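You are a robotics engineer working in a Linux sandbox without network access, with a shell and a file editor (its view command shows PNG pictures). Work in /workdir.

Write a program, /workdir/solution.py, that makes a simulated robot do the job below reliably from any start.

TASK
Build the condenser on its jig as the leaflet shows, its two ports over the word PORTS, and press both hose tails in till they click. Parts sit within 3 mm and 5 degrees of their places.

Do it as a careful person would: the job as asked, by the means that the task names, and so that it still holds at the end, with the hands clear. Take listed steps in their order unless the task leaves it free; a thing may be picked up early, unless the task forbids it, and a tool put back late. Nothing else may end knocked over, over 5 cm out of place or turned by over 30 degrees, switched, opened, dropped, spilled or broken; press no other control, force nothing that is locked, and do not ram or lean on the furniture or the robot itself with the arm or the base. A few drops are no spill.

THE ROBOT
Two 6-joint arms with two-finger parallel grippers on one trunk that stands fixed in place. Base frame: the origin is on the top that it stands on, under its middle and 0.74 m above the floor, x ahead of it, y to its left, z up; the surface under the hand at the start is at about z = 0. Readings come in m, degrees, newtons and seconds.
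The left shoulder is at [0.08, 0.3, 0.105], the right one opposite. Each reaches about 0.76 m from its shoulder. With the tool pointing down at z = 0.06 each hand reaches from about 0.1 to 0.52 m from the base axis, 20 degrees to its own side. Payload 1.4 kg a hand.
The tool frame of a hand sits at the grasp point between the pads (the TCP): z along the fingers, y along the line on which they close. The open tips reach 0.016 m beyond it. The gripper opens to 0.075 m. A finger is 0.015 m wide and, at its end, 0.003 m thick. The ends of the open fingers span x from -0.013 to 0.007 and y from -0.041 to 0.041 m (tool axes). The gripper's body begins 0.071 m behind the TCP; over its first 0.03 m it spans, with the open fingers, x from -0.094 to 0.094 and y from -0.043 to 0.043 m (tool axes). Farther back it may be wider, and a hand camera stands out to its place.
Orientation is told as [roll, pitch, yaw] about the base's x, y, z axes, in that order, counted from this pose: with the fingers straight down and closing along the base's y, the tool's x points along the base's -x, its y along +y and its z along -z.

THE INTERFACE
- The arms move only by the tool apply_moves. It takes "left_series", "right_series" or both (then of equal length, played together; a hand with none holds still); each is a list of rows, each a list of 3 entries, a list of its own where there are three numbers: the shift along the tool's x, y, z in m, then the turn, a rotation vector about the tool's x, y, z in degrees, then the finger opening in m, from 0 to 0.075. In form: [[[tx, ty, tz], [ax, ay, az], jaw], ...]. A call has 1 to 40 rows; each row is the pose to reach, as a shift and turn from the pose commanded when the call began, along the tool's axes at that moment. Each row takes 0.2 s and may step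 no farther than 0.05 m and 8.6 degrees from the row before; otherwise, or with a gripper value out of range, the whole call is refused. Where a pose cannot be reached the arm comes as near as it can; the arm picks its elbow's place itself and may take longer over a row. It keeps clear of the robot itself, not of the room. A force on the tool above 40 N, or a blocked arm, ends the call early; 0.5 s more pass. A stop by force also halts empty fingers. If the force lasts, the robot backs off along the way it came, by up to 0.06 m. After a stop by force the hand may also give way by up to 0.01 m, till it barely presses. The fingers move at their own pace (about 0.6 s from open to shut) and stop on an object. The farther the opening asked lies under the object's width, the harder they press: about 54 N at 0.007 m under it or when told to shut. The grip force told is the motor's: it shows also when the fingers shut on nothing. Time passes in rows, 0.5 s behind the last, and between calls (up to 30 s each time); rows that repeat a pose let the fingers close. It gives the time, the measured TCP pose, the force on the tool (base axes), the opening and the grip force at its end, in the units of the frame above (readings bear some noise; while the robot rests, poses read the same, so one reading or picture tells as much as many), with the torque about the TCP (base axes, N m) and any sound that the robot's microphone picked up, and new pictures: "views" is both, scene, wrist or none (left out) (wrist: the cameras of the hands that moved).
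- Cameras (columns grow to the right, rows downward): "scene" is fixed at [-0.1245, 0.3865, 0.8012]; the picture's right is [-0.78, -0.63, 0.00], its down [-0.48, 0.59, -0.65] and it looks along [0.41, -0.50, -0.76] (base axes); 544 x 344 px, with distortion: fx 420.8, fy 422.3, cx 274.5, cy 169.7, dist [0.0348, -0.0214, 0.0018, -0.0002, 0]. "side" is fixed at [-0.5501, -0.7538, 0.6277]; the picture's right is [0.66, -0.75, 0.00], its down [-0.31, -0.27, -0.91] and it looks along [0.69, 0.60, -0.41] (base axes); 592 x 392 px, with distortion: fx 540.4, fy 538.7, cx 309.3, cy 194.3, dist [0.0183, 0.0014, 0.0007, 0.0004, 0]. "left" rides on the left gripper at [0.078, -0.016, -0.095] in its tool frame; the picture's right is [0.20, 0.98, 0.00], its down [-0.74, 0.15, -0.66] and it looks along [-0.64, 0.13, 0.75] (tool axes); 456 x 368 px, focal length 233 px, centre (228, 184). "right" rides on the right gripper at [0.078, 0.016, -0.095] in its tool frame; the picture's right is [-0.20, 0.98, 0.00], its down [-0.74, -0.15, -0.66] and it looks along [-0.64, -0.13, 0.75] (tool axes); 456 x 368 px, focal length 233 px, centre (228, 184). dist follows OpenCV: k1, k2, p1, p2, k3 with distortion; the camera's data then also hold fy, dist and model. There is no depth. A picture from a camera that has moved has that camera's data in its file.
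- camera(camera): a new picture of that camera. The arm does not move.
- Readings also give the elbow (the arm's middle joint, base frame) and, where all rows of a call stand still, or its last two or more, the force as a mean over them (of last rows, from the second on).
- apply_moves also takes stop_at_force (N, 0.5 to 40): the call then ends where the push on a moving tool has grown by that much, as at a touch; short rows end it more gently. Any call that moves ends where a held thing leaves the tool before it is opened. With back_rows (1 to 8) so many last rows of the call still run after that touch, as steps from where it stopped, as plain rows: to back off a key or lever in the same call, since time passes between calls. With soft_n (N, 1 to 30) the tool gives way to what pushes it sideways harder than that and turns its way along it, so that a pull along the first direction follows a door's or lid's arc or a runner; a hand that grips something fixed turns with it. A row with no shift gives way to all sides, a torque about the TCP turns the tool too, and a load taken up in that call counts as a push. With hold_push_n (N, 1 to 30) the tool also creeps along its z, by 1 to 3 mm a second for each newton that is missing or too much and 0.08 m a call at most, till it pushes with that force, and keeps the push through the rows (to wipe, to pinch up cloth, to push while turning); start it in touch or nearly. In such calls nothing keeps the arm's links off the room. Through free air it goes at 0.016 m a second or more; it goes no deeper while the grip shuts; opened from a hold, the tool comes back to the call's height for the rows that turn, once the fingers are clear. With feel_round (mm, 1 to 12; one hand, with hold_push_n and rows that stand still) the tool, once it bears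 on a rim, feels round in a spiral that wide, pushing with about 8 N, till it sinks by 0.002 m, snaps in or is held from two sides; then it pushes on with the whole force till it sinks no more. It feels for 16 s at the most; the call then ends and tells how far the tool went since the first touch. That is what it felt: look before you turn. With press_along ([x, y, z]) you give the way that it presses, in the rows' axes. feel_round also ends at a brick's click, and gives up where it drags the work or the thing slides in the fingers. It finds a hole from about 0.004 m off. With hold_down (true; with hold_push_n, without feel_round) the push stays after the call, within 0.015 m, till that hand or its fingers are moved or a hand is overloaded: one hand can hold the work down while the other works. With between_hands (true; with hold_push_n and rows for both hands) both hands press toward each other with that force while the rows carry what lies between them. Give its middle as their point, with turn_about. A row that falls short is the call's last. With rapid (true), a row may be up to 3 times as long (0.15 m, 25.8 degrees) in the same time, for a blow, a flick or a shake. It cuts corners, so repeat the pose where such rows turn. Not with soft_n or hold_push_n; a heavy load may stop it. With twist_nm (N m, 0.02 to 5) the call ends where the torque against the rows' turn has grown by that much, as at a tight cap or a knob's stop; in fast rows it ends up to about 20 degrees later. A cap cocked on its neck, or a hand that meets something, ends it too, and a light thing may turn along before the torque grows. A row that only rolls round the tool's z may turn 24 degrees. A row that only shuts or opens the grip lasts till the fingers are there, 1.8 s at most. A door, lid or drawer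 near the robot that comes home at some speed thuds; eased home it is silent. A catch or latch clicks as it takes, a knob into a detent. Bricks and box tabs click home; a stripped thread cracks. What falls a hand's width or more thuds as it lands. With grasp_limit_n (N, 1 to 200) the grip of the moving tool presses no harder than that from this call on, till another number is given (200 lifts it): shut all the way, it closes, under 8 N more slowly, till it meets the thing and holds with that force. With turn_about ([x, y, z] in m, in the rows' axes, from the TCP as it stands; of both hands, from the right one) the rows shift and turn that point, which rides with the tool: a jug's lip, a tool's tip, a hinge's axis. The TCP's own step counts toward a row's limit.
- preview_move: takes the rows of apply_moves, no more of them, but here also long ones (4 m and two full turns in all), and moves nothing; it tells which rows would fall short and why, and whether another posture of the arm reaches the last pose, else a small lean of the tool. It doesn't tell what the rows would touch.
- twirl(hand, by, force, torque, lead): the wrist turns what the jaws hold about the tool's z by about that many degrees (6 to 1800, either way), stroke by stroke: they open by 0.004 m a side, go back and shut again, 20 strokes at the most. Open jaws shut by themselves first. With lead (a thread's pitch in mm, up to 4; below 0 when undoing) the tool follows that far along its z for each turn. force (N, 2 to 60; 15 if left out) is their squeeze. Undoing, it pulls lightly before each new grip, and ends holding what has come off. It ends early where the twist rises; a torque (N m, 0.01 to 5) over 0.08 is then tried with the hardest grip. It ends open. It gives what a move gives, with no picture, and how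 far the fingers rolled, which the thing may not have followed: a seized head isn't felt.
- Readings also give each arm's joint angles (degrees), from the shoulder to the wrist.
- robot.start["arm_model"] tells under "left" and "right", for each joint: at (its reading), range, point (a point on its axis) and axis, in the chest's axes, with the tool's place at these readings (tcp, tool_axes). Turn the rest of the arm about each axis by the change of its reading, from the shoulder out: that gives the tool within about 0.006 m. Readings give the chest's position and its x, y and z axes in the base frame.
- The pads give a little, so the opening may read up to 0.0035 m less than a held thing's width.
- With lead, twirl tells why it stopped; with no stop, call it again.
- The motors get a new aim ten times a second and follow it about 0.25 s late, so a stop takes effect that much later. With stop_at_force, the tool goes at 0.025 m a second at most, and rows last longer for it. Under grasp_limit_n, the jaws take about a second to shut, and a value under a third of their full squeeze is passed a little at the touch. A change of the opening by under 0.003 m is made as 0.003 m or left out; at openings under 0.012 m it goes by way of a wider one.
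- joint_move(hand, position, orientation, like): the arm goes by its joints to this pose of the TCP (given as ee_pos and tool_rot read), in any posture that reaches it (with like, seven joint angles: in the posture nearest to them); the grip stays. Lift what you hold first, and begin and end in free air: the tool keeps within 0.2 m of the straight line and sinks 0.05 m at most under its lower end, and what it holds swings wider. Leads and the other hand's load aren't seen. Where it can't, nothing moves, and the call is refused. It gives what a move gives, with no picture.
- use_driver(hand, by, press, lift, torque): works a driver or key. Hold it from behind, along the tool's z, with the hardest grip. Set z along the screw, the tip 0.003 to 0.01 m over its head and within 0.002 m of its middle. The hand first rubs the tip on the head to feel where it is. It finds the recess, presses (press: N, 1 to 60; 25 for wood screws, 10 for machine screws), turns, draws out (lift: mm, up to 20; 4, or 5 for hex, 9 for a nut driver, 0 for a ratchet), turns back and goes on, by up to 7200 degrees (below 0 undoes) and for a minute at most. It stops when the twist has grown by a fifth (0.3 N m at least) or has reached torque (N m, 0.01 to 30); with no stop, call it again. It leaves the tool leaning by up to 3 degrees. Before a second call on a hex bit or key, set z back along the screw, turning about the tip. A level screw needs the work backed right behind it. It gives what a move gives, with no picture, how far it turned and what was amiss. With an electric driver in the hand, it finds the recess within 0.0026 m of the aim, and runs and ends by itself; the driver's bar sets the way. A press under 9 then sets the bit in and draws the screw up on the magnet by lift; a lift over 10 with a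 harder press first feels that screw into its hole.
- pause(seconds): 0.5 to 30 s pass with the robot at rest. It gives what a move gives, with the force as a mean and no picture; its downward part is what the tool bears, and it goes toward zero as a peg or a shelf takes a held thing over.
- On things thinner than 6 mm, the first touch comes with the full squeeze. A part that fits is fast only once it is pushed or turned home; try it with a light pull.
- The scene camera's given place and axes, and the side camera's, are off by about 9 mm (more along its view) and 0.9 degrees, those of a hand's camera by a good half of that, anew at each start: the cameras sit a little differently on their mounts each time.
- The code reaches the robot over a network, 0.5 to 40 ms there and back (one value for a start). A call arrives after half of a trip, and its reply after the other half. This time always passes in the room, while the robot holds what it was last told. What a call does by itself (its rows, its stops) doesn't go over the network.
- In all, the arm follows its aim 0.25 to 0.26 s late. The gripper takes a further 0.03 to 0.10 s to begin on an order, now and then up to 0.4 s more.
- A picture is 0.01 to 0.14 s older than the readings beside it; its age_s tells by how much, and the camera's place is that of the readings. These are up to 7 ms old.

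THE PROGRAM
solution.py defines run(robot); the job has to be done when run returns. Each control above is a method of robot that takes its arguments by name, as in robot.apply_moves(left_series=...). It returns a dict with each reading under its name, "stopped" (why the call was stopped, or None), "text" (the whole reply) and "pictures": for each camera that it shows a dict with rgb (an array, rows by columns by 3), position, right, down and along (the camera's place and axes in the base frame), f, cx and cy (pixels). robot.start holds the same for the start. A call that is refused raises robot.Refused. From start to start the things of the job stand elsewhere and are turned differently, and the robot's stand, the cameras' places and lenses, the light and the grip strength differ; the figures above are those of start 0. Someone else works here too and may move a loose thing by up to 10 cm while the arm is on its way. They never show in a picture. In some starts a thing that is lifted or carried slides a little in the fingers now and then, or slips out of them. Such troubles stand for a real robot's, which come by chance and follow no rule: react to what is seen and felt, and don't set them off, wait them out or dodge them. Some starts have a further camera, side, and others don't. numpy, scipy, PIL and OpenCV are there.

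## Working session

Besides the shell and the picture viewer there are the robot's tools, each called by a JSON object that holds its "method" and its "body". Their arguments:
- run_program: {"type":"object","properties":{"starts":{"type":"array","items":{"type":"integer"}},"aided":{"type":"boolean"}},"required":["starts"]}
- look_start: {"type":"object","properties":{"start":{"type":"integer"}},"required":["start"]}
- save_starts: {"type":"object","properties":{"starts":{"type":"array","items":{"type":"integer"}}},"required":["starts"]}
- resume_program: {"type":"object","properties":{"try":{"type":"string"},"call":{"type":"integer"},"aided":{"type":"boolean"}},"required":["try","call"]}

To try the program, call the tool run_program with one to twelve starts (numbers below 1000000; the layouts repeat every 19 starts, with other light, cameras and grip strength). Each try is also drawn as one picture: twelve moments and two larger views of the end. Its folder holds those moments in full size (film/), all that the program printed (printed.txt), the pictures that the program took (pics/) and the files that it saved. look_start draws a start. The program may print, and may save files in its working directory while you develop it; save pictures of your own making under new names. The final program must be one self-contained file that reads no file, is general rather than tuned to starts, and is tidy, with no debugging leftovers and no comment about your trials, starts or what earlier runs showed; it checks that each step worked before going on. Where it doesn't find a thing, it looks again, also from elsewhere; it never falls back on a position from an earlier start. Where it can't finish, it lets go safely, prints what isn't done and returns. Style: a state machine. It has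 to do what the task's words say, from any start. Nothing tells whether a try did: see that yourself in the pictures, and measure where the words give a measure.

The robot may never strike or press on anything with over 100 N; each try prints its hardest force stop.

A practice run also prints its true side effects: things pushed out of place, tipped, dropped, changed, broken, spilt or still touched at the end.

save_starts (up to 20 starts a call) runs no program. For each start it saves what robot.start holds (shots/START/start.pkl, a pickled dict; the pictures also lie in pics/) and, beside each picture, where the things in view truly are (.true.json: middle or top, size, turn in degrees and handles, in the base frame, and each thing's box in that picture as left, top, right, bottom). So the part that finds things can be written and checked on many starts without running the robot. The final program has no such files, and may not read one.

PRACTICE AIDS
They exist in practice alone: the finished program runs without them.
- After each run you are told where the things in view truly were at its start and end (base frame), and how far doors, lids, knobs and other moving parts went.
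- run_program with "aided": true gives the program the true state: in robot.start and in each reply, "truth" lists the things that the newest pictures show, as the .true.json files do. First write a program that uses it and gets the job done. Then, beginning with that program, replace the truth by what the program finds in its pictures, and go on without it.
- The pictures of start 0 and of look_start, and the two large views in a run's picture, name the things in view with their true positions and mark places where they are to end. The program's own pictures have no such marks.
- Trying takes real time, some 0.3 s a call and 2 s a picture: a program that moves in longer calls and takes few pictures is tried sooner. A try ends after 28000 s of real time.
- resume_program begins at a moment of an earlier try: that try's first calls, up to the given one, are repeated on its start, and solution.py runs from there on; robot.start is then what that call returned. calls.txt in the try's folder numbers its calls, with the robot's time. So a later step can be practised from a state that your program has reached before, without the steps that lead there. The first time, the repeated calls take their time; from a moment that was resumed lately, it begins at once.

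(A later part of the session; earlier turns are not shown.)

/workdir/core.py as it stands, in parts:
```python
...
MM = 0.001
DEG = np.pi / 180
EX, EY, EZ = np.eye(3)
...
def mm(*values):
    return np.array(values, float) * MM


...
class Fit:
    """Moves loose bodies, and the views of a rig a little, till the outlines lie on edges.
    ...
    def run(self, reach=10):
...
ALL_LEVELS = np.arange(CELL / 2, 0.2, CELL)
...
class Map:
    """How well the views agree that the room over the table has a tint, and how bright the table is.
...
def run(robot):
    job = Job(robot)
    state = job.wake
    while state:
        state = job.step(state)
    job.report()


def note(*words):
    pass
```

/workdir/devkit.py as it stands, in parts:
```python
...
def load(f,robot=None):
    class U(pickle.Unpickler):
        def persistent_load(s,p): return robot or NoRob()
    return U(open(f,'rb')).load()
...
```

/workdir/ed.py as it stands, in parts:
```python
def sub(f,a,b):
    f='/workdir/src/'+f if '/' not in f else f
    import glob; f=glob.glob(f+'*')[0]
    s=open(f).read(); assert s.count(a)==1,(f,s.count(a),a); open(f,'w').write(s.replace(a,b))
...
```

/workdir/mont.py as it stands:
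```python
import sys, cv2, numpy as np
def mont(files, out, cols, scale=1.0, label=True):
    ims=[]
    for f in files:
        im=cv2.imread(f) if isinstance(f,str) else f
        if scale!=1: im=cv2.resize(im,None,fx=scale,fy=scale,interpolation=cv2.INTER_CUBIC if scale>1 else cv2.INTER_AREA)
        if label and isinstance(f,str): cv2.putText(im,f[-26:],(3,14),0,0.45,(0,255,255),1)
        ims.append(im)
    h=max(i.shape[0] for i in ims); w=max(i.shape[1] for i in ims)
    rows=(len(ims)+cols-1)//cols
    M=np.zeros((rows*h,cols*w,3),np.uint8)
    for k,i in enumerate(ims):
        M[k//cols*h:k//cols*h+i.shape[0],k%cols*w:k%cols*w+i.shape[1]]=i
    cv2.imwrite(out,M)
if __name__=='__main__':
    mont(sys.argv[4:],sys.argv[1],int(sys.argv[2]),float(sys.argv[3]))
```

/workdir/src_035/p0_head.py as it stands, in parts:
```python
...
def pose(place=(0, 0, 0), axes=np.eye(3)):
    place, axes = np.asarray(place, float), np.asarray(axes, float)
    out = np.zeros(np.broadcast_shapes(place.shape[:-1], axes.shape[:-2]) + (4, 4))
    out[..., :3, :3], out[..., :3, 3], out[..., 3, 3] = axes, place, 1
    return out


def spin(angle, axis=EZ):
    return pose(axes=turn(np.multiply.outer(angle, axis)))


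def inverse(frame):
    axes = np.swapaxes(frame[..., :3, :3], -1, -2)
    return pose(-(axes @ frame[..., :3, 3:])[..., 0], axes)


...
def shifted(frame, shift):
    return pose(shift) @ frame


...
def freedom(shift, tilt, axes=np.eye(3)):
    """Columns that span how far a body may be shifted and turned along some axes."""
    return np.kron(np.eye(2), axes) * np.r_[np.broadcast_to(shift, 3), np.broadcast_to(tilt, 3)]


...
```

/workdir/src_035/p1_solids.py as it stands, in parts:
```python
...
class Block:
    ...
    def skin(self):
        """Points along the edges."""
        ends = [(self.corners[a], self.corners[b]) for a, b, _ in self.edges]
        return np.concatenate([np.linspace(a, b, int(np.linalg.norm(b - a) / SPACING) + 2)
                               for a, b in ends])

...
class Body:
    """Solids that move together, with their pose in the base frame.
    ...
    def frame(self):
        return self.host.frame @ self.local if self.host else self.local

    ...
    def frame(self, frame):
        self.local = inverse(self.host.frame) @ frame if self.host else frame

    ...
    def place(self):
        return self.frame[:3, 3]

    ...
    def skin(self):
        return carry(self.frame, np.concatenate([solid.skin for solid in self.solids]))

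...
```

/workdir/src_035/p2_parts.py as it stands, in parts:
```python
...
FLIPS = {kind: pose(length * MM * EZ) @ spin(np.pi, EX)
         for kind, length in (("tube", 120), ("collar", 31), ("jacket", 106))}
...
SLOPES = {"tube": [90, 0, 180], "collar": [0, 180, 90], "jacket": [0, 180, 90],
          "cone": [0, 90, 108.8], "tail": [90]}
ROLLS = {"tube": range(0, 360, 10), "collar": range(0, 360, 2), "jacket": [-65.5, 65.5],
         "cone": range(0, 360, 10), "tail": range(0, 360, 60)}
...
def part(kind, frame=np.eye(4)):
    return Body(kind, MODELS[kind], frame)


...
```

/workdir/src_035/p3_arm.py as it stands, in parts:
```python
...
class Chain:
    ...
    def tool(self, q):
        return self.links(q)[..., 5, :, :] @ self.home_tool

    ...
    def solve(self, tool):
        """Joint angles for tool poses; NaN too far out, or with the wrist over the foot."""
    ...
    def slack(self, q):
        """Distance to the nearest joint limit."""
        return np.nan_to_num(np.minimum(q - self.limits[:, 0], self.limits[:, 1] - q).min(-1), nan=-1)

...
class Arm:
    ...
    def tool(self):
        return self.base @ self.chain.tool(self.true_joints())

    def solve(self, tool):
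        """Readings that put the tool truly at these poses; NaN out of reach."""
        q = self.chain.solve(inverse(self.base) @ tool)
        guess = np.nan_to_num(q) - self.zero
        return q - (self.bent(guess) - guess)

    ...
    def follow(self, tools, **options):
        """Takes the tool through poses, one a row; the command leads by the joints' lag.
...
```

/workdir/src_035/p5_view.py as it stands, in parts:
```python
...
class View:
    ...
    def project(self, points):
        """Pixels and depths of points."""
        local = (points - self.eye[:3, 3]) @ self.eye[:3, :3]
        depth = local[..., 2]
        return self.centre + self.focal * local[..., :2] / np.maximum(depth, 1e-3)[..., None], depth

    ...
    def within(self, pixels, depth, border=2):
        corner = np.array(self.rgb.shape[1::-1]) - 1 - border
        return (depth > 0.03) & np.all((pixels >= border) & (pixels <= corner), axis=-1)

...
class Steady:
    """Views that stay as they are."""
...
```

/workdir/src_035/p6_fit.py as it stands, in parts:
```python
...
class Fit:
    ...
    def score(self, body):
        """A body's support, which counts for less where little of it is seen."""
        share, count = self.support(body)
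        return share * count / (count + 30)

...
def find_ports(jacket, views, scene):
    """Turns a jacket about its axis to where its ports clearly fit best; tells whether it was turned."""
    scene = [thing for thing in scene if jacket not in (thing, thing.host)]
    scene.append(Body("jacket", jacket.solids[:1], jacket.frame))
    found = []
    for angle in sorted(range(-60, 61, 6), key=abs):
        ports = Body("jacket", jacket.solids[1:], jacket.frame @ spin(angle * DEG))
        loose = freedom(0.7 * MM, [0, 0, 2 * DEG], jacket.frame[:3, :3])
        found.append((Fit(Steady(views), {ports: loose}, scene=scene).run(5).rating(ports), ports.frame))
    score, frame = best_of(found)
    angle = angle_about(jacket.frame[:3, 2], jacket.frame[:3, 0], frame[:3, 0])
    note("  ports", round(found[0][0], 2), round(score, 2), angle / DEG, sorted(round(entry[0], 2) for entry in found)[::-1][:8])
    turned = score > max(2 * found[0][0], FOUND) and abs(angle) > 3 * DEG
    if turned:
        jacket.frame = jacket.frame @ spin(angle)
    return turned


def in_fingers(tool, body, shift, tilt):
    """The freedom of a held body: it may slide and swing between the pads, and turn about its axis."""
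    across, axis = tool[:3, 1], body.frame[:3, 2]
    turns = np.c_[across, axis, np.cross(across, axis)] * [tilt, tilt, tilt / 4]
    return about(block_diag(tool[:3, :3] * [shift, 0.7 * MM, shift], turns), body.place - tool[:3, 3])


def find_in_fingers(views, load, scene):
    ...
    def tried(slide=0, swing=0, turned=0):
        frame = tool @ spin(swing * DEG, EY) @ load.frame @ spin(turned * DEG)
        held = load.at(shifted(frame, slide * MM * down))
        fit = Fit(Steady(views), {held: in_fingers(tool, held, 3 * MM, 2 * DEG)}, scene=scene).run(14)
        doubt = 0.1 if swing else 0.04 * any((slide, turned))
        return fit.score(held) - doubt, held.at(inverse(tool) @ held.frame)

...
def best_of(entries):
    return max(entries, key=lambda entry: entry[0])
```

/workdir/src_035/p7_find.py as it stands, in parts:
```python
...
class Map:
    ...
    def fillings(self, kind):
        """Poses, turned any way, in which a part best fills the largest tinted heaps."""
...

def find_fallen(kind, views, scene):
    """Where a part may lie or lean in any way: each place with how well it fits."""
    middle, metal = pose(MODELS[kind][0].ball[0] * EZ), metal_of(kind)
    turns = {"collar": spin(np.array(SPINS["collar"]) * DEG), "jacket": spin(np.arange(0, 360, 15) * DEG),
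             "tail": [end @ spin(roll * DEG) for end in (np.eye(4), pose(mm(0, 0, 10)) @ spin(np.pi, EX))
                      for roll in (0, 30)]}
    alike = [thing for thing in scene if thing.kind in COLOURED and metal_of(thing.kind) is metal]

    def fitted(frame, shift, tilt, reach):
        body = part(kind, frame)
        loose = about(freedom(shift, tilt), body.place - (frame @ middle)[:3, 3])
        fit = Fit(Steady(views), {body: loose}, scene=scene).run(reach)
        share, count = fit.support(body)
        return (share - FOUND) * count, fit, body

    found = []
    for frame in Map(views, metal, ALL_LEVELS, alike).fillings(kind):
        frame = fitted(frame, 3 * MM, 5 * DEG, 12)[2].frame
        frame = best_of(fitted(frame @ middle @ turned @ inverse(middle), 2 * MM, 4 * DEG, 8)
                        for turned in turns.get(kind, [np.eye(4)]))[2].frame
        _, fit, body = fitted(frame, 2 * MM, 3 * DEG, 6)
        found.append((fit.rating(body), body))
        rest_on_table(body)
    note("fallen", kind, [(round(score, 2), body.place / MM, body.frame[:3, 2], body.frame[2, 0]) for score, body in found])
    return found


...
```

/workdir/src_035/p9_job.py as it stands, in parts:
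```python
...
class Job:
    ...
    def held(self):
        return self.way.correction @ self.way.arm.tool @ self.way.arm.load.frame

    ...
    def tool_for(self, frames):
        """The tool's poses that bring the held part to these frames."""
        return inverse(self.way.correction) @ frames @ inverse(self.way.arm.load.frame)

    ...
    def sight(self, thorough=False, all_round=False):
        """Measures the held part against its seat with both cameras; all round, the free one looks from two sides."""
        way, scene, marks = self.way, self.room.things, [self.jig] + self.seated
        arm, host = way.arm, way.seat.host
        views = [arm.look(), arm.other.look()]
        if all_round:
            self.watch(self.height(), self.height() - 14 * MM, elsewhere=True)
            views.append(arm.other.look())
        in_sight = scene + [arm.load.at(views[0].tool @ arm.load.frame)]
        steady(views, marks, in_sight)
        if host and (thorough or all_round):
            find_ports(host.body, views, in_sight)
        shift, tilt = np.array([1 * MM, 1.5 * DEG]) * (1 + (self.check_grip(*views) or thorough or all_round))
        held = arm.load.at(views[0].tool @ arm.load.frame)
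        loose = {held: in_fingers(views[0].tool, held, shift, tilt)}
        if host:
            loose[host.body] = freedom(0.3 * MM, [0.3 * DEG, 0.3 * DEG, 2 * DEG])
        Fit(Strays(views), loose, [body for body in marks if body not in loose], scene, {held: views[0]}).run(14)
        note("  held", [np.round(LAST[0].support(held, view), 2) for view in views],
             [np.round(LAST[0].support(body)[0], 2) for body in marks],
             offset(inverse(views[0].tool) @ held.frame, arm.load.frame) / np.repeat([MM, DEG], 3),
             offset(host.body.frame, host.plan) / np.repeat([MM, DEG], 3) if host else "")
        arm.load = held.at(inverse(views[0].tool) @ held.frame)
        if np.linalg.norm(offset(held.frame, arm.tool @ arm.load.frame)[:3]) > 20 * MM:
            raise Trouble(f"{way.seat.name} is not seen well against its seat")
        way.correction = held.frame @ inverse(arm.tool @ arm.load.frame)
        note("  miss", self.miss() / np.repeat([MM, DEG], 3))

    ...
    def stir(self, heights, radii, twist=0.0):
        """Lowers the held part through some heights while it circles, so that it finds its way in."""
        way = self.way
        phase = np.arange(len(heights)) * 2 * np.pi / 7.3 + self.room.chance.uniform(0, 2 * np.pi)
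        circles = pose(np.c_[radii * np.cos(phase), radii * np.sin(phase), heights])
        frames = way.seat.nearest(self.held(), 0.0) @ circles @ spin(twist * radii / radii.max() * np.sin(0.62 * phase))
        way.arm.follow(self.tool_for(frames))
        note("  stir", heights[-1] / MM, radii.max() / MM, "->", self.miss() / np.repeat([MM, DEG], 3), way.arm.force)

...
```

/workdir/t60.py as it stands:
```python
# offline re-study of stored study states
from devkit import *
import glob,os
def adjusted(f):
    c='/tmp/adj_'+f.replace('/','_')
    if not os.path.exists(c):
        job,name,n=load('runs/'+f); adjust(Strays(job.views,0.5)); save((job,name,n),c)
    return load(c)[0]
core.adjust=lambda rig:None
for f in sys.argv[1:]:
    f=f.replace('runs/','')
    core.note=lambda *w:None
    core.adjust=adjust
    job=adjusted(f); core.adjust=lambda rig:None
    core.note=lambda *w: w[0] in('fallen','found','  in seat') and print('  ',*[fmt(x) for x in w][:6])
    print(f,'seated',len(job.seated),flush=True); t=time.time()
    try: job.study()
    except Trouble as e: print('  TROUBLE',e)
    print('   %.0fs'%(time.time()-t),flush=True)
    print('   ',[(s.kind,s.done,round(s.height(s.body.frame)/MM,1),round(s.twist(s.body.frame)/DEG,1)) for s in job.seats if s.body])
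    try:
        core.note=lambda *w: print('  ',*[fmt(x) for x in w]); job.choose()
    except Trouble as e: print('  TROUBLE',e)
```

View /workdir/v/a.png

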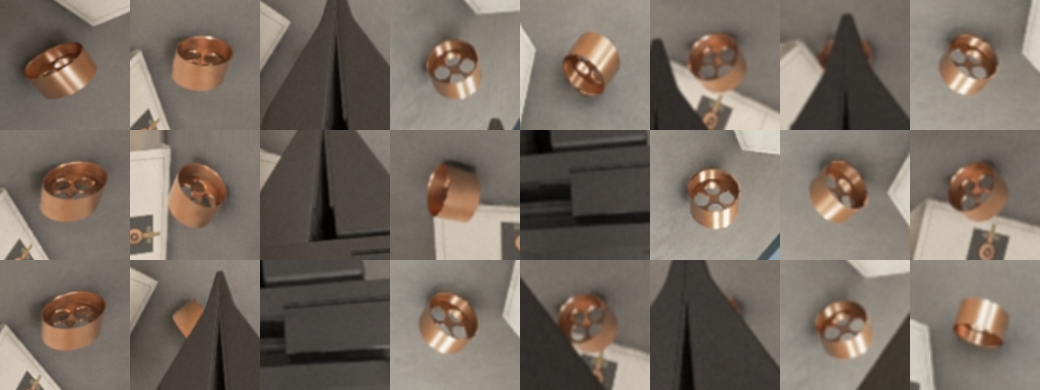

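```bash
cd /workdir && cat > t71.py <<'E'
from devkit import *
job,name,n=load('runs/035_start55/st/0780_reach.pkl'); c=job.way.body
print(c.place,c.frame[:3,2])
for f in ['0672','0726','0780']:
    job,name,n=load(f'runs/035_start55/st/{f}_study.pkl')
    out=[]
    for k,v in enumerate(job.views):
        px,d=v.project(c.place[None])
        if not v.within(px,d,20)[0] or d[0]>0.5: continue
        best=(0,)
        for yaw in range(-60,61,15):
          for dx in (-20,0,20):
            for dy in (-20,0,20,40):
                mid=c.frame@pose(mm(0,0,15.5))
                fr=pose(mid[:3,3]+mm(dx,dy,0))@spin(yaw*DEG)@pose(-mid[:3,3])@c.frame
                b=Body('collar',c.solids[:1],fr)
                F=Fit(Steady([v]),{b:freedom([4*MM,4*MM,.3*MM],[.3*DEG,.3*DEG,5*DEG])},scene=[]).run(8)
                if F.score(b)>best[0]: best=(F.score(b),(b.frame@pose(mm(0,0,15.5)))[:2,3]/MM,np.degrees(np.arctan2(b.frame[1,2],b.frame[0,2])))
        if best[0]>0.3: out.append(f'{k}:{best[0]:.2f} {np.round(best[1])} {best[2]:.0f}')
    print(f,' | '.join(out),flush=True)
E
timeout 500 python3 t71.py
```

```text
[ 0.43 -0.25  0.03] [-0.42 -0.91  0.  ]
0672 3:0.45 [ 425. -264.] -116 | 5:0.44 [ 420. -266.] -115 | 7:0.45 [ 419. -266.] -114 | 9:0.49 [ 420. -265.] -114 | 12:0.44 [ 418. -263.] -114 | 14:0.45 [ 420. -270.] -114 | 22:0.45 [ 419. -266.] -113
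0726 3:0.45 [ 422. -265.] -115 | 4:0.37 [ 418. -270.] -102 | 5:0.47 [ 420. -266.] -117 | 7:0.47 [ 419. -267.] -115 | 8:0.47 [ 424. -266.] -113 | 12:0.43 [ 418. -262.] -115 | 13:0.43 [ 421. -270.] -115 | 22:0.47 [ 418. -266.] -115
0780 1:0.43 [ 420. -265.] -117 | 3:0.42 [ 422. -265.] -115 | 5:0.38 [ 420. -266.] -117 | 7:0.46 [ 418. -267.] -115 | 11:0.45 [ 419. -262.] -114 | 13:0.43 [ 421. -269.] -114 | 22:0.43 [ 417. -265.] -114
```

```bash
cd /workdir && grep -n "def rest_on_table" -A14 src/*.py | cut -d: -f2- | cut -d- -f3- ; grep -n "def part" -A5 src/p2_parts.py; python3 - <<'E'
from ed import *
sub('p7','''    found = []
    for frame in Map(views, metal, ALL_LEVELS, alike).fillings(kind):
        frame = fitted(frame, 3 * MM, 5 * DEG, 12)[2].frame
''','''    found = []
    for frame in Map(views, metal, ALL_LEVELS, alike).fillings(kind):
        starts = [frame] + lying(kind, frame @ middle, middle)
        frame = best_of(fitted(start, 4 * MM, 5 * DEG, 12) for start in starts)[2].frame
''')
sub('p7','''def find_fallen(kind, views, scene):''','''def lying(kind, place, middle):
    """Poses in which a part lies on its side on the table, with its middle over a place."""
    frames = []
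    for slope, yaw in itertools.product(set(SLOPES[kind]) - {0, 180}, range(0, 180 if kind in FLIPS else 360, 15)):
        frame = pose(place[:3, 3]) @ spin(yaw * DEG) @ spin(slope * DEG, EY) @ spin(ROLLS[kind][0] * DEG)
        body = part(kind, frame @ inverse(middle))
        frames.append(shifted(body.frame, -body.skin()[:, 2].min() * EZ))
    return frames


def find_fallen(kind, views, scene):''')
sub('p6','''def in_fingers(tool, body, shift, tilt):
    """The freedom of a held body: it may slide and swing between the pads, and turn about its axis."""
    across, axis = tool[:3, 1], body.frame[:3, 2]
    turns = np.c_[across, axis, np.cross(across, axis)] * [tilt, tilt, tilt / 4]''','''def in_fingers(tool, body, shift, tilt, twist):
    """The freedom of a held body: it may slide and swing between the pads, and turn about its axis."""
    across, axis = tool[:3, 1], body.frame[:3, 2]
    turns = np.c_[across, axis, np.cross(across, axis)] * [tilt, twist, tilt / 4]''')
sub('p6','in_fingers(tool, held, 3 * MM, 2 * DEG)','in_fingers(tool, held, 3 * MM, 2 * DEG, 2 * DEG)')
sub('p9','''        loose = {held: in_fingers(views[0].tool, held, shift, tilt)}
''','''        twist = 0.1 * DEG if held.kind == "collar" else tilt      # its holes look like the tubes' ends behind them
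        loose = {held: in_fingers(views[0].tool, held, shift, tilt, twist)}
''')
sub('p9','''        way.arm.follow(self.tool_for(frames))
        note("  stir"''','''        tools = self.tool_for(frames)
        way.arm.follow(tools[way.arm.chain.slack(way.arm.solve(tools)) > 0.5 * DEG])
        note("  stir"''')
E
python3 build.py; python3 t60.py 035_start55/st/0672_study.pkl 035_start55/st/0726_study.pkl 035_start55/st/0338_study.pkl | grep -v "('tube" | cut -c1-330
```

```text
53:def rest_on_table(body):
    """Where a part is found nearly at rest on the table, sets it right there."""
    rested, middle = body.at(body.frame), MODELS[body.kind][0].ball[0] * EZ


        miss = min(wrap(np.array(angles) * DEG - angle), key=abs)

            centre = pose(carry(rested.frame, middle))
            rested.frame = centre @ spin(miss, axis) @ inverse(centre) @ rested.frame

3, 2]
    settle(SLOPES[body.kind], np.arccos(np.clip(axis[2], -1, 1)), 4 * DEG, unit(np.cross(EZ, axis)))
3]

3, 2])
49:def part(kind, frame=np.eye(4)):
50-    return Body(kind, MODELS[kind], frame)
51-
52-
53-def rest_on_table(body):
54-    """Where a part is found nearly at rest on the table, sets it right there."""
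unused in move {'step'}
035_start55/st/0672_study.pkl seated 8
     in seat ((0.45 1) (0.41 1) (0.41 1) (0.13 15) (0.06 27))
     in seat ((0.4 2) (0.36 2) (0.36 2) (0.2 14) (0.17 20))
     in seat ((0 -4) (-0.04 3) (-0.04 13) (-0.04 18) (-0.04 26))
   fallen collar ((0.48 [412.92 -279.98 28.72] [0.42 0.91 0] -0.99) (0.1 [2.65 -0.13 134.37] [-0.93 0.16 -0.33] 0.18) (0.05 [-35.14 -0.3 146.77] [0.93 -0.18 0.31] 0.19))
   found ((board 0.64) (cone 0.62) (collar 0.5))
   34s
   the upper collar right (23 -38) 1.9 True
035_start55/st/0726_study.pkl seated 8
     in seat ((0.45 1) (0.41 1) (0.41 1) (0.14 13) (0.1 24))
     in seat ((0.35 1) (0.31 2) (0.29 3) (0.12 16) (0.06 22))
     in seat ((0 -1) (-0.04 3) (-0.04 14) (-0.04 18) (-0.04 19))
   fallen collar ((0.47 [412.9 -280.02 28.72] [0.41 0.91 0] -0.99) (0 [0.77 -12.11 21.6] [-0.73 -0.13 0.67] 0.71) (0 [-23.37 -12.43 42.27] [0.72 0.01 -0.69] 0.72))
   found ((board 0.65) (cone 0.56) (collar 0.5))
   31s
   the upper collar right (23 -38) 1.9 True
035_start55/st/0338_study.pkl seated 4
     in seat ((0 -2) (-0.04 6) (-0.04 14) (-0.04 16) (-0.04 25) (-0.04 30) (-0.04 37) (-0.04 41))
   fallen collar ((0.46 [298.71 -165.15 28.98] [0.42 -0.91 0] 0.03) (0 [-30.28 138.01 28.84] [0.27 0.96 0] -0.87) (0 [-40.66 117.68 49.23] [0.91 0.3 0.29] -0.84))
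   fallen tail ((0.32 [154.94 -217.18 9.53] [-0.95 -0.31 0] -1) (0.01 [83.13 -196.84 110.72] [-0.55 0.18 0.82] -0.41))
   fallen tail ((0.32 [154.94 -217.18 9.53] [-0.95 -0.31 0] -1) (0.01 [83.13 -196.84 110.72] [-0.55 0.18 0.82] -0.41))
   found ((board 0.65) (jacket 0.52) (cone 0.58) (collar 0.46) (tail 0.44) (collar 0.5) (tail 0.42))
   63s
   the lower collar left (22 -33) 3.5 True
```

```bash
cd /workdir && for f in $(grep -l '^fallen' runs/03[1-5]*/log.txt); do d=$(dirname $f); awk -v d=${d#runs/} '/^> study/{n=$3} /^fallen/{ if(n!=last){printf "%s/st/%04d_study.pkl %s\n", d, n, substr($0,1,75); last=n}}' $f; done | tee /tmp/fallen.txt | wc -l; cat /tmp/fallen.txt | cut -c1-120
```

```text
67
031_start32/st/0066_study.pkl fallen tail ((0.16 [252.47 -603.08 184.14] [-0.92 0.27 0.29]) (0.19 [253.32
031_start32/st/0183_study.pkl fallen tail ((0.16 [228.5 -601.03 187.29] [0.8 -0.56 -0.22]) (0.19 [246.22 
031_start34/st/0065_study.pkl fallen tail ((0.3 [298.6 -305.67 9.53] [-0.99 0.12 0]) (0.31 [298.68 -305.3
031_start36/st/0274_study.pkl fallen tube ()
033_start21/st/0248_study.pkl fallen tube ((0.61 [320.21 141.78 7.88] [0.05 -1 0]) (0.6 [320.23 141.66 7.
033_start21/st/0331_study.pkl fallen tube ((0.57 [327 21.9 7.88] [-0.06 1 0]) (0.57 [327.03 21.88 7.88] [
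033_start21/st/0560_study.pkl fallen jacket ((0.46 [324.77 -193.68 42.51] [-0.82 0.57 0.01]) (0.49 [324.7
033_start21/st/0622_study.pkl fallen jacket ((0.44 [324.62 -192.97 42.35] [-0.82 0.57 0.01]) (0.47 [324.6
033_start21/st/0692_study.pkl fallen jacket ((0.52 [315.77 -211.27 40.28] [-0.45 0.88 0.16]) (0.52 [315.7
033_start22/st/0230_study.pkl fallen tube ((0.4 [543.73 161.46 7.69] [-0.6 -0.79 0.17]) (0.48 [536.46 151
033_start22/st/0441_study.pkl fallen tube ((0.5 [328.61 -143.44 131.73] [-0.15 0.21 -0.97]) (0.41 [307.38
033_start22/st/0778_study.pkl fallen collar ()
033_start23/st/0298_study.pkl fallen tube ((0.55 [91.13 130.76 7.97] [0.04 1 0]) (0.55 [96.12 250.72 8] [
033_start23/st/0366_study.pkl fallen tube ((0.53 [99.17 131.08 7.52] [0.04 1 0]) (0.54 [99.14 131.06 8] [
033_start23/st/0442_study.pkl fallen tube ((0.57 [172.04 81.32 7.88] [-0.05 1 0]) (0.59 [165.9 201.39 7.7
033_start24/st/0259_study.pkl fallen tube ((0.18 [713.69 -362.23 199.69] [-0.1 -0.99 0.01]) (0.17 [711.56
033_start24/st/0767_study.pkl fallen collar ((0.51 [257.72 66.04 28.72] [-0.13 -0.99 0]) (0.51 [257.72 66
033_start25/st/0349_study.pkl fallen tube ((0.49 [167.54 422.21 7.73] [-0.46 -0.89 0]) (0.5 [167.6 422.29
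033_start25/st/0403_study.pkl fallen tube ((0.48 [111.78 316.25 8] [0.46 0.89 0]) (0.49 [167.21 422.57 7.
033_start25/st/0459_study.pkl fallen tube ((0.48 [111.7 316.9 8] [0.47 0.88 0]) (0.49 [167.82 423.01 7.73
033_start25/st/0506_study.pkl fallen tube ((0.52 [111.19 315.51 7.73] [0.46 0.89 0]) (0.52 [111.26 315.62
033_start25/st/0563_study.pkl fallen tube ((0.5 [167.29 422.12 7.52] [-0.47 -0.88 0]) (0.45 [106.21 306.1
033_start25/st/0620_study.pkl fallen tube ((0.5 [111.82 316.24 7.52] [0.46 0.89 0]) (0.5 [111.89 316.31 7
033_start25/st/0673_study.pkl fallen tube ((0.47 [111.41 316.3 7.97] [0.47 0.88 0]) (0.47 [167.53 422.49 
033_start25/st/0730_study.pkl fallen tube ((0.54 [167.01 422.2 7.73] [-0.46 -0.89 0]) (0.53 [111.4 315.88
033_start25/st/0782_study.pkl fallen tube ((0.55 [167.3 422.22 7.52] [-0.46 -0.89 0]) (0.55 [111.59 315.9
033_start25/st/0836_study.pkl fallen tube ((0.53 [111.42 316.21 7.52] [0.46 0.89 0]) (0.43 [171.13 430.57
033_start26/st/0289_study.pkl fallen tube ((0.52 [297.23 177.9 7.73] [-0.33 -0.94 0]) (0.52 [257.01 64.4 
033_start28/st/0065_study.pkl fallen tail ((0.32 [287.45 -382.48 9.53] [-1 0.02 0]) (0.32 [287.51 -382.42
033_start28/st/0237_study.pkl fallen tube ((0.54 [351.82 92.1 7.88] [-0.48 0.88 0]) (0.54 [351.84 92.07 7
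033_start28/st/0390_study.pkl fallen tail ((0.34 [286.22 -383.51 9.53] [-1 0.02 0]) (0.32 [286.27 -383.59
033_start38/st/0065_study.pkl fallen tail ((0.33 [166.54 -167.61 9.53] [-0.9 -0.43 0]) (0.33 [166.43 -167
033_start38/st/0145_study.pkl fallen tube ((0.26 [704.31 -429.59 56.01] [0.03 1 -0.01]))
033_start38/st/0356_study.pkl fallen tube ((0.17 [703.55 160.79 1.52] [0.06 -0.18 0.98]))
033_start38/st/0413_study.pkl fallen collar ((0.32 [378.7 -76.58 0] [0 0 1]) (0.31 [378.56 -76.52 0] [0 0
033_start38/st/0486_study.pkl fallen collar ((0.31 [378.46 -76.45 0] [0 0 1]) (0.31 [378.49 -76.48 0] [0 
033_start38/st/0714_study.pkl fallen collar ((0.32 [379.29 -75.71 0] [0 0 1]) (0.32 [379.22 -75.74 0] [0 
033_start38/st/0833_study.pkl fallen collar ((0.18 [425.03 -29.78 13.79] [-0.24 0.41 0.88]) (0.2 [425.28 
033_start48/st/0232_study.pkl fallen tube ((0.58 [226.29 33.83 7.73] [-0.41 0.91 0]) (0.18 [713.78 -641.7
033_start48/st/0775_study.pkl fallen cone ((0.25 [490.64 -190.42 32.65] [0.05 0.95 -0.32]) (0.19 [493.66 
033_start48/st/0826_study.pkl fallen cone ((0.51 [478.39 -176.62 32.65] [0.93 -0.17 -0.32]))
033_start48/st/0911_study.pkl fallen cone ((0.46 [427.24 -238.02 32.59] [0.23 0.92 -0.32]))
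033_start49/st/0286_study.pkl fallen tube ((0.2 [715.47 371.06 198.59] [-0.04 1 0]))
033_start49/st/0709_study.pkl fallen cone ((0.46 [302.72 -284.34 32.65] [-0.7 -0.64 -0.32]) (0.2 [644.56 
033_start50/st/0287_study.pkl fallen tube ((0.2 [718.37 562.32 177.76] [-0.01 -1 0.02]) (0.19 [712.58 544
033_start50/st/0461_study.pkl fallen jacket ((0.46 [419.71 -269.14 27.04] [-0.78 -0.63 0]) (0.54 [419.69 
033_start53/st/0184_study.pkl fallen tube ((0.16 [719.5 277.05 199.69] [-0.07 0.99 -0.07]) (0.24 [565.03 
033_start53/st/0354_study.pkl fallen tube ((0.16 [705.35 419.16 186.88] [0.09 -1 0.02]) (0.17 [705.6 441.
033_start53/st/0406_study.pkl fallen tube ((0.17 [711.2 428.96 186.92] [0.01 -1 0.02]))
033_start53/st/0464_study.pkl fallen tube ((0.17 [718.15 -74.91 88.95] [-0.02 1 -0.01]))
033_start53/st/0513_study.pkl fallen tube ()
033_start53/st/0572_study.pkl fallen tube ((0.17 [719.05 407.28 185.48] [-0.11 -0.99 0.02]) (0.17 [597.75
033_start53/st/0623_study.pkl fallen tube ((0.15 [713.83 424.02 189.25] [-0.1 -0.99 0.02]) (0.15 [447.72 
033_start53/st/0680_study.pkl fallen tube ((0.21 [711.33 -621.71 112.56] [0.02 1 -0.02]))
033_start53/st/0950_study.pkl fallen tail ((0.23 [216.84 -491.25 12.75] [0.27 -0.95 -0.13]) (0.3 [212.16 
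034_start41/st/0067_study.pkl fallen jacket ((0.5 [410.95 -303.66 106] [0 0 -1] 0) (0.5 [410.95 -303.66 1
034_start41/st/0627_study.pkl fallen cone ((0.56 [551.75 -501.11 32.65] [-0.95 -0.02 -0.32] 0.95) (0.07 [
034_start43/st/0642_study.pkl fallen tail ((0.21 [291.46 -96.61 108.37] [-1 -0.06 0.02] -0.58) (0.02 [313
034_start43/st/0692_study.pkl fallen tail ((0.27 [290.39 -100.91 108.64] [-1 0.08 -0.01] 0.68) (0.02 [258
034_start44/st/0643_study.pkl fallen tail ((0.33 [273.96 -411.98 9.53] [-0.98 0.18 0] -0.5) (0 [91.01 -26
035_start55/st/0338_study.pkl fallen collar ((0.46 [298.71 -165.17 28.98] [0.42 -0.91 0] 0.03) (0.01 [-9.
035_start55/st/0672_study.pkl fallen collar ((0.18 [438.93 -250.67 20.36] [-0.87 -0.44 0.23] 0.93) (0.06 
035_start55/st/0726_study.pkl fallen collar ((0.18 [434.49 -261.98 26.04] [-0.89 -0.14 0.43] 0.83) (0 [0.
035_start55/st/0780_study.pkl fallen collar ((0.49 [412.68 -279.85 28.72] [0.42 0.91 0] -0.99) (0.24 [-6.
035_start56/st/0065_study.pkl fallen tail ((0.32 [257.45 -140.16 9.53] [-0.99 0.17 0] -0.5) (0.05 [309.68
035_start59/st/0350_study.pkl fallen tail ((0.01 [135.85 -611.66 193.28] [0.48 -0.87 -0.11] 0.61) (0 [64.
035_start66/st/0066_study.pkl fallen tail ((0.28 [285.89 -382.39 9.53] [-1 0.03 0] -0.5) (0 [109.81 -248.
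```

```bash
cd /workdir && export OMP_NUM_THREADS=1 OPENBLAS_NUM_THREADS=1; (python3 t60.py 033_start21/st/0560_study.pkl 033_start22/st/0230_study.pkl 033_start48/st/0775_study.pkl 033_start53/st/0950_study.pkl 034_start41/st/0627_study.pkl > /tmp/a1 2>&1 &  python3 t60.py 033_start38/st/0833_study.pkl 033_start50/st/0461_study.pkl 033_start22/st/0441_study.pkl 035_start66/st/0066_study.pkl 033_start53/st/0464_study.pkl > /tmp/a2 2>&1; wait); cat /tmp/a1 /tmp/a2 | grep -v "('tube\|in seat" | cut -c1-250
```

```text
033_start21/st/0560_study.pkl seated 5
   fallen jacket ((0.51 [237.63 -133.26 43.01] [0.82 -0.57 -0.01] -0.78) (0.51 [237.61 -133.28 43.04] [0.82 -0.57 -0.01] -0.78) (0.5 [237.62 -133.28 43.02] [0.82 -0.57 -0.01] -0.78))
   fallen tail ((0.3 [238.44 -226.8 9.53] [-1 -0.04 0] -1))
   fallen tail ((0.33 [238.37 -226.85 9.53] [-1 -0.04 0] -1))
   found ((board 0.62) (cone 0.6) (collar 0.43) (tail 0.45) (jacket 0.58) (tail 0.42))
   79s
   the jacket right (53 -50) 5.4 True
033_start22/st/0230_study.pkl seated 2
   fallen tube ((0.5 [464.59 57.32 27.2] [0.6 0.78 -0.16] 0.43) (0.5 [464.59 57.31 27.22] [0.6 0.78 -0.16] -0.48) (0 [45.78 -16.19 8] [-0.72 0.69 0] -1))
   found ((board 0.6) (tube 0.53) (jacket 0.43) (cone 0.64) (collar 0.43) (collar 0.44) (tail 0.44) (tail 0.4) (tube 0.57))
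   36s
   a tube left (115 58) 3.6 True
033_start48/st/0775_study.pkl seated 9
   fallen cone ((0.52 [478.2 -175.5 32.65] [0.92 -0.2 -0.32] -0.95) (0 [-48.26 5.24 27] [1 0 0] -1) (0 [-55.09 -41.52 27] [1 0 0] -1))
   found ((board 0.65) (cone 0.58))
   44s
   the cone right (11 145) 3.7 False
033_start53/st/0950_study.pkl seated 7
   fallen tail ((0.24 [212.11 -493.81 9.53] [0.41 -0.91 0] -1))
   found ((board 0.57) (cone 0.57) (collar 0.42) (tail 0.38))
   33s
   the upper hose tail right (7 90) 1.7 False
034_start41/st/0627_study.pkl seated 9
   fallen cone ((0.55 [551.77 -501.1 32.65] [-0.95 -0.02 -0.32] 0.95) (0 [-38.24 -11.38 27] [1 0 0] -1) (0 [-18.92 -31.97 37.68] [0.17 0.96 -0.23] -0.81))
   found ((board 0.66) (cone 0.61))
   42s
   the cone right (63 -65) 3.1 True
033_start38/st/0833_study.pkl seated 8
   fallen collar ((0.47 [421.1 -36.57 28.72] [0.06 1 0] -0.69) (0.1 [-5.34 -1.33 28.84] [0.04 1 0] -0.5) (0 [-37.43 -14.04 28.93] [1 0 0] -0.97))
   found ((board 0.63) (cone 0.57) (collar 0.49))
   31s
   the upper collar right (23 -38) 3.4 True
033_start50/st/0461_study.pkl seated 5
   fallen jacket ((0.54 [419.69 -269.03 27.04] [-0.78 -0.63 0] -0.41) (0.54 [337.19 -335.59 27.04] [0.78 0.63 0] -0.41) (0.01 [16.98 -3.85 29.96] [-0.71 0.7 -0.13] 0.96))
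   found ((board 0.67) (cone 0.59) (collar 0.48) (tail 0.49) (tail 0.42) (jacket 0.57))
   52s
   the jacket right (53 90) 2.9 False
033_start22/st/0441_study.pkl seated 3
   fallen tube ((0.5 [310.2 -118.01 15.93] [0.15 -0.21 0.97] -0.1) (0.5 [328.63 -143.4 131.71] [-0.15 0.21 -0.97] -0.23) (0 [49.22 4.11 7.94] [-0.99 0.05 0.12] -0.99))
   found ((board 0.63) (jacket 0.46) (cone 0.64) (collar 0.44) (collar 0.44) (tail 0.47) (tail 0.39) (tube 0.53))
   37s
   a tube left (115 58) 7.7 True
035_start66/st/0066_study.pkl seated 0
Traceback (most recent call last):
ValueError: not enough values to unpack (expected 2, got 0)

During handling of the above exception, another exception occurred:

Traceback (most recent call last):
  File "/workdir/t60.py", line 17, in <module>
    try: job.study()
         ~~~~~~~~~^^
  File "/workdir/core.py", line 2016, in study
    rig, known = Calibration(self.arms, views), []
                 ~~~~~~~~~~~^^^^^^^^^^^^^^^^^^
  File "/workdir/core.py", line 1100, in __init__
    self.root = self.root @ np.linalg.cholesky(np.linalg.inv(adjust(self)))
                                               ~~~~~~~~~~~~~^^^^^^^^^^^^^^
numpy.linalg.LinAlgError: 0-dimensional array given. Array must be at least two-dimensional
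```

```bash
cd /workdir && cat build.py; cat src/p0_head.py src/p4_room.py
```

```text
import glob,ast,re,collections
src=''.join(open(f).read() for f in sorted(glob.glob('/workdir/src/p*.py'))).rstrip()+'\n'
open('/workdir/core.py','w').write(src+'\n\ndef note(*words):\n    pass\n')
lines=src.split('\n'); drop=set()
for n in ast.walk(ast.parse(src)):
    if isinstance(n,ast.Expr):
        v=n.value.body if isinstance(n.value,ast.IfExp) else n.value
        if isinstance(v,ast.Call) and getattr(v.func,'id','')=='note': drop|=set(range(n.lineno-1,n.end_lineno))
out='\n'.join(l for k,l in enumerate(lines) if k not in drop)
out=re.sub(r'\n{4,}','\n\n\n',out); out=re.sub(r'(?<=[^\n])\n\n(# -{10})',r'\n\n\n\1',out)
open('/workdir/final.py','w').write(out)
tree=ast.parse(out)
# lint: unused names, long lines
words=collections.Counter(re.findall(r'[A-Za-z_]\w*',re.sub(r'""".*?"""|#.*?\n','',out,flags=re.S)))
for n in ast.walk(tree):
    if isinstance(n,(ast.FunctionDef,ast.ClassDef)) and words[n.name]<2 and not n.name.startswith('__'): print('unused',n.name)
    if isinstance(n,ast.FunctionDef):
        st={x.id for x in ast.walk(n) if isinstance(x,ast.Name) and isinstance(x.ctx,ast.Store)}|{a.arg for a in n.args.args}
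        ld={x.id for x in ast.walk(n) if isinstance(x,ast.Name) and isinstance(x.ctx,ast.Load)}
        if st-ld-{'_','self'}: print('unused in',n.name,st-ld-{'_','self'})
    if isinstance(n,ast.Name) and isinstance(n.ctx,ast.Store) and n.id.isupper() and words[n.id]<2: print('unused',n.id)
    if isinstance(n,ast.Attribute) and isinstance(n.ctx,ast.Store) and words[n.attr]<2: print('unused attr',n.attr)
    if isinstance(n,ast.alias) and words[(n.asname or n.name).split('.')[0]]<2: print('unused import',n.name)
for k,l in enumerate(out.split('\n')):
    if len(l)>120: print('long',k+1,l.strip()[:60])
"""Builds the tube condenser on its jig with two arms and their hand cameras.

The readings of the arms are off by degrees, so the program first calibrates
both arms against the room with their own cameras.  Every part is then found by
its colour, measured by fitting its outline, gripped, and aligned with its seat
while both hand cameras watch.  A state machine runs the steps of the leaflet,
checks each one and goes back where one fails.
"""
import contextlib
import heapq
import itertools
from collections import Counter
from functools import cached_property

import cv2
import numpy as np
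from scipy import ndimage, sparse
from scipy.linalg import block_diag
from scipy.sparse.csgraph import connected_components
from scipy.spatial import ConvexHull, cKDTree
from scipy.spatial.transform import Rotation

MM = 0.001
DEG = np.pi / 180
EX, EY, EZ = np.eye(3)


class Trouble(Exception):
    """A step did not work; the state machine decides how to go on."""


class NoWay(Trouble):
    """An arm has not moved, since no free way was found for it."""


# ---------------------------------------------------------------- geometry

def unit(v):
    return v / np.maximum(np.linalg.norm(v, axis=-1, keepdims=True), 1e-12)


def wrap(angle, period=2 * np.pi):
    return (angle + period / 2) % period - period / 2


def turn(vector):
    """Rotation matrices for rotation vectors."""
    vector = np.asarray(vector, float)
    return Rotation.from_rotvec(vector.reshape(-1, 3)).as_matrix().reshape(vector.shape + (3,))


def pose(place=(0, 0, 0), axes=np.eye(3)):
    place, axes = np.asarray(place, float), np.asarray(axes, float)
    out = np.zeros(np.broadcast_shapes(place.shape[:-1], axes.shape[:-2]) + (4, 4))
    out[..., :3, :3], out[..., :3, 3], out[..., 3, 3] = axes, place, 1
    return out


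def spin(angle, axis=EZ):
    return pose(axes=turn(np.multiply.outer(angle, axis)))


def inverse(frame):
    axes = np.swapaxes(frame[..., :3, :3], -1, -2)
    return pose(-(axes @ frame[..., :3, 3:])[..., 0], axes)


def carry(frame, points):
    """Points given in a frame, told in the frame's parent."""
    return points @ np.swapaxes(frame[..., :3, :3], -1, -2) + (
        frame[..., None, :3, 3] if np.ndim(points) > 1 else frame[..., :3, 3])


def offset(frame, origin):
    """Shift and rotation vector (parent's axes) that take origin to frame."""
    return np.r_[frame[:3, 3] - origin[:3, 3],
                 Rotation.from_matrix(frame[:3, :3] @ origin[:3, :3].T).as_rotvec()]


def nudged(frame, step):
    """The frame shifted and turned about its own origin, in its parent's axes."""
    step = np.asarray(step, float)
    return pose(frame[..., :3, 3] + step[..., :3], turn(step[..., 3:]) @ frame[..., :3, :3])


def shifted(frame, shift):
    return pose(shift) @ frame


def squared(axes):
    left, _, right = np.linalg.svd(axes)
    return left @ right


def heading(vector):
    return np.arctan2(vector[1], vector[0])


def angle_about(axis, start, end):
    return np.arctan2(np.cross(start, end) @ axis,
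                      np.sum(start * end, -1) - (start @ axis) * (end @ axis))


def freedom(shift, tilt, axes=np.eye(3)):
    """Columns that span how far a body may be shifted and turned along some axes."""
    return np.kron(np.eye(2), axes) * np.r_[np.broadcast_to(shift, 3), np.broadcast_to(tilt, 3)]


def about(twists, lever):
    """The same twists, told at a point that lies a lever away."""
    return np.r_[twists[:3] + np.cross(twists[3:].T, lever).T, twists[3:]]


def pointing(azimuth, tilt, roll=0.0):
    """Tool pose that leans from straight down toward an azimuth.

    With a positive tilt the hand's camera is below the fingers, with a negative
    one it is above them and the fingers point the other way."""
    return spin(azimuth) @ spin(np.pi - np.asarray(tilt), EY) @ spin(roll)



# -------------------------------------------------------- room and routes

LEVERS = np.array([0.45, 0.45, 0.4, 0.25, 0.2, 0.13])     # m that the hand goes per rad
PARK = np.array([0, -3, 83, 70, 90, 0]) * DEG
MARGIN = 0.025
CRUISE, HIGH_CRUISE = 0.11, 0.16      # the second while it is not known where things stand
WALLS = Body("walls", [Block.box((0.72, 2), (-2, 2), (-1, 2)), Block.box((-2, 2), (0.53, 2), (-1, 2))])
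OWN_MARGIN = 0.014      # what the robot itself keeps between a hand and a foot
LENS_MARGIN = 0.103     # and between a hand's camera and the middle of its foot
FOOT = [Lathe(mm((0, 0), (55, 0), (55, 120), (0, 120))), Block.box(mm(-38, 38), mm(-103, 103), mm(0, 8))]


def travel(a, b):
    return np.linalg.norm((a - b) * LEVERS, axis=-1)


def post(x, y, radius, height):
    return Body("post", [Lathe([(0, 0), (radius, 0), (radius, height), (0, height)])],
                pose((x, y, 0)))


def gaps(bodies, points):
    """For each cloud of points, its distance from each body; rough where that is large."""
    found = np.stack([body.gap(points[:, ::23]).min(1) for body in bodies], 1)
    for k, body in enumerate(bodies):
        near = found[:, k] < 0.07
        if near.any():
            found[near, k] = body.gap(points[near]).min(1)
    return found


def apart(points, centres, radii):
    """Distance of each point from the nearest sphere."""
    squares = (np.sum(points ** 2, -1)[..., None, :] + np.sum(centres ** 2, -1)[..., None]
               - 2 * centres @ np.swapaxes(points, -1, -2))
    return (np.sqrt(np.maximum(squares, 0)) - radii[:, None]).min(-2)


class Room:
    """What stands about, and ways for the arms between it."""

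    def __init__(self, arms):
        self.arms, self.things = arms, []
        self.pole = [post(-0.02, 0, 0.065, 0.05), post(-0.02, 0, 0.035, 0.9)]
        self.cruise = CRUISE      # on their way, the hands stay above this height
        self.chance = np.random.default_rng(0)

    @property
    def feet(self):
        return [Body("foot", FOOT, arm.base @ pose(arm.chain.points[0] * (1, 1, 0))) for arm in self.arms]

    def clearances(self, arm, q, opening, load=None, ignore=(), mate=None):
        """For each q, how far an arm with its hand and load is from the table (first)
        and from each other thing.  The other arm counts where its q is given."""
        cloud = arm.cloud(q, opening, load)
        centres, radii = arm.balls(q)
        bodies = [WALLS] + self.pole + [thing for thing in self.things if thing not in ignore]
        lens = carry(arm.chain.tool(q), arm.told_mount[:3, 3]) - (*arm.chain.points[0, :2], 0.05)
        found = [cloud[..., 2], (centres[..., 2] - radii)[:, 1:], arm.chain.outreach(q)[:, None] - 0.02,
                 np.linalg.norm(lens, axis=1, keepdims=True) - LENS_MARGIN,
                 apart(cloud[:, ::3], centres[:, :5], radii[:5]) + 0.008,
                 apart(centres[:, 9:], centres[:, :5], radii[:5]) - radii[9:] + 0.008]
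        if mate is not None:
            other = arm.other
            its_cloud = other.cloud(mate, other.width, other.load).reshape(-1, 3)
            its_centres, its_radii = other.balls(np.atleast_2d(mate))
            its_balls = its_centres.reshape(-1, 3), np.tile(its_radii, len(its_centres))
            near = [apart(cloud[:, ::3], *its_balls), apart(centres, *its_balls) - radii,
                    apart(its_cloud[::3], centres, radii),
                    cKDTree(its_cloud).query(cloud[:, ::2], distance_upper_bound=0.08)[0]]
            found.append(np.concatenate(near, 1) - 0.015)
        by_arm = [(body.gap(centres) - radii)[:, 1:].min(1) for body in bodies]
        return np.c_[np.stack([gap.min(1) for gap in found], 1), gaps(self.feet, cloud) - OWN_MARGIN,
                     np.minimum(gaps(bodies, cloud), np.transpose(by_arm))]

    def withdraw(self, arm, rise=0.0):
        """Draws a hand straight out of a tight place, by the way that leaves most room.

        rise is what height counts for, beside room."""
        tool, lengths = arm.tool, np.arange(0, 0.16, 0.008)
        directions = np.r_[BALL[BALL[:, 2] >= 0], tool[:3, :3].T, -tool[:3, :3].T]
        tools = pose(directions[:, None] * lengths[:, None]) @ tool
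        q = arm.solve(tools)
        able = np.logical_and.accumulate(arm.chain.slack(q) > 1 * DEG, axis=1)
        able[:, 0] = True
        found = self.clearances(arm, q[able], max(arm.jaw, arm.width), arm.load, mate=arm.other.q)
        room, squeeze = np.zeros(able.shape), np.full(able.shape, np.inf)
        room[able] = np.minimum(found.min(1), MARGIN) + rise * np.minimum(found[:, 0], self.cruise)
        squeeze[able] = np.maximum(np.minimum(found[0], 8 * MM) - found, 0).max(1)
        score = room - 3 * np.maximum.accumulate(squeeze, axis=1) - 0.04 * lengths
        best = np.unravel_index(score.argmax(), score.shape)
        note("  withdraw", directions[best[0]], lengths[best[1]] / MM, room[best] / MM)
        if best[1]:
            arm.glide(tools[best])

    def go(self, arm, goal):
        """Takes an arm to some joint angles; where no way is found, it looks for a tighter one."""
        if travel(arm.q, goal) < 0.01:
            return
        for care in (1, 0.7, 0.5):
            route = Lane(self, arm, goal, care).route()
            if route is not None:
                note("  route", care, len(route))
                for q in route:
                    arm.sweep(q)
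                return
        raise NoWay(f"the {arm.side} arm has no free way")


class Lane:
    """Where an arm may go on its way to a goal.  Near the way's ends it may be as tight as they are."""

    def __init__(self, room, arm, goal, care):
        self.room, self.arm, self.care, self.ends = room, arm, care, np.array([arm.q, goal])
        self.at_ends = self.clearances(self.ends)

    def clearances(self, q):
        arm = self.arm
        found = self.room.clearances(arm, q, max(arm.jaw, arm.width), arm.load, mate=arm.other.q)
        return np.c_[found, found[:, 0] - self.room.cruise + MARGIN]

    def free(self, q):
        eased = self.at_ends - 2 * MM / self.care + 0.15 * self.care ** 2 * travel(q[:, None], self.ends)[..., None]
        return np.all(self.clearances(q) >= np.minimum(eased.min(1), self.care * MARGIN), axis=1)

    def advance(self, starts, goals):
        """How far (0 to 1) the arm gets from each start straight toward its goal."""
        steps = 0.012 / np.maximum(travel(starts, goals), 1e-6)
        done, going = np.zeros(len(starts)), np.arange(len(starts))
        while len(going):
            shares = np.minimum(done[going, None] + np.outer(steps[going], np.arange(1, 40 // len(going) + 3)), 1)
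            q = starts[going, None] + shares[..., None] * (goals - starts)[going, None]
            free = np.logical_and.accumulate(self.free(q.reshape(-1, 6)).reshape(shares.shape), axis=1)
            done[going] = np.maximum(done[going], (shares * free).max(1))
            going = going[free[:, -1] & (shares[:, -1] < 1)]
        return done

    def aims(self, nodes):
        """Joint angles to try: straight out of a way's end at first, then at random."""
        arm, chance = self.arm, self.room.chance
        if len(nodes) == 1:
            tool, steps = arm.base @ arm.chain.tool(arm.bent(nodes[0])), np.outer(mm(30, 60, 100, 150), EZ)
            aims = np.r_[arm.solve(pose(steps) @ tool), arm.solve(tool @ pose(-steps)), [PARK]]
        else:
            aims = np.zeros((0, 6))
        between = self.ends[0] + chance.uniform(size=(8, 1)) * (self.ends[1] - self.ends[0])
        between[:, 1] -= chance.uniform(0, 0.6, len(between))
        near = np.r_[between, nodes[chance.integers(len(nodes), size=14)], [PARK, PARK]]
        aims = np.r_[aims, near + chance.normal(size=near.shape) * chance.uniform(0.1, 0.45, (len(near), 1))]
        return aims[arm.chain.slack(aims) > 3 * DEG]

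    def route(self):
        """Joint angles to go through, from two trees that grow toward each other; or None."""
        if self.advance(self.ends[:1], self.ends[1:])[0] == 1:
            return self.ends[1:]
        trees = [[end[None]] for end in self.ends]      # each branch is a way from its root

        def grow(tree, aims):
            tips = np.array([branch[-1] for branch in tree])
            nearest = travel(aims[:, None], tips).argmin(1)
            shares = self.advance(tips[nearest], aims)
            reached = tips[nearest] + shares[:, None] * (aims - tips[nearest])
            branches = [np.r_[tree[k], [q]] for k, q in zip(nearest, reached)]
            tree += [branch for branch in branches if travel(*branch[-2:]) > 0.02]
            return branches, shares

        for side in (0, 1) * 8:
            branches = grow(trees[side], self.aims(np.array([branch[-1] for branch in trees[side]])))[0]
            if branches:
                mates, shares = grow(trees[1 - side], np.array([branch[-1] for branch in branches]))
                ways = [np.r_[a, b[-2::-1]][::1 - 2 * side]
                        for a, b, share in zip(branches, mates, shares) if share == 1]
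                if ways:
                    return self.shortened(min(ways, key=lambda way: travel(way[1:], way[:-1]).sum()))

    def shortened(self, way):
        legs = [np.linspace(a, b, int(travel(a, b) / 0.1) + 2)[1:] for a, b in zip(way, way[1:])]
        way, route = np.concatenate([way[:1]] + legs), []
        while len(way) > 1:
            reached = self.advance(np.tile(way[0], (len(way) - 1, 1)), way[1:]) == 1
            way = way[1 + np.flatnonzero(reached).max(initial=0):]
            route.append(way[0])
        return route


def vantages(arm, point, distances):
    """Joint angles from which a hand's camera has a point in the open part of its picture."""
    grid = np.meshgrid(np.arange(-180, 180, 15) * DEG, np.arange(5, 90, 10) * DEG,
                       np.arange(-100, 101, 25) * DEG, distances, [-0.45, 0, 0.45])
    azimuth, tilt, roll, distance, aside = (values.ravel() for values in grid)
    sight = pointing(azimuth, tilt, roll + 90 * DEG)
    eye = sight @ spin(-aside, EY) @ spin(-0.4 + 0.3 * np.abs(aside), EX)
    eye[:, :3, 3] = point - distance[:, None] * sight[:, :3, 2]
    q = arm.solve(eye @ inverse(arm.mount))
    good = arm.chain.slack(q) > 3 * DEG
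    return q[good], eye[good]
```

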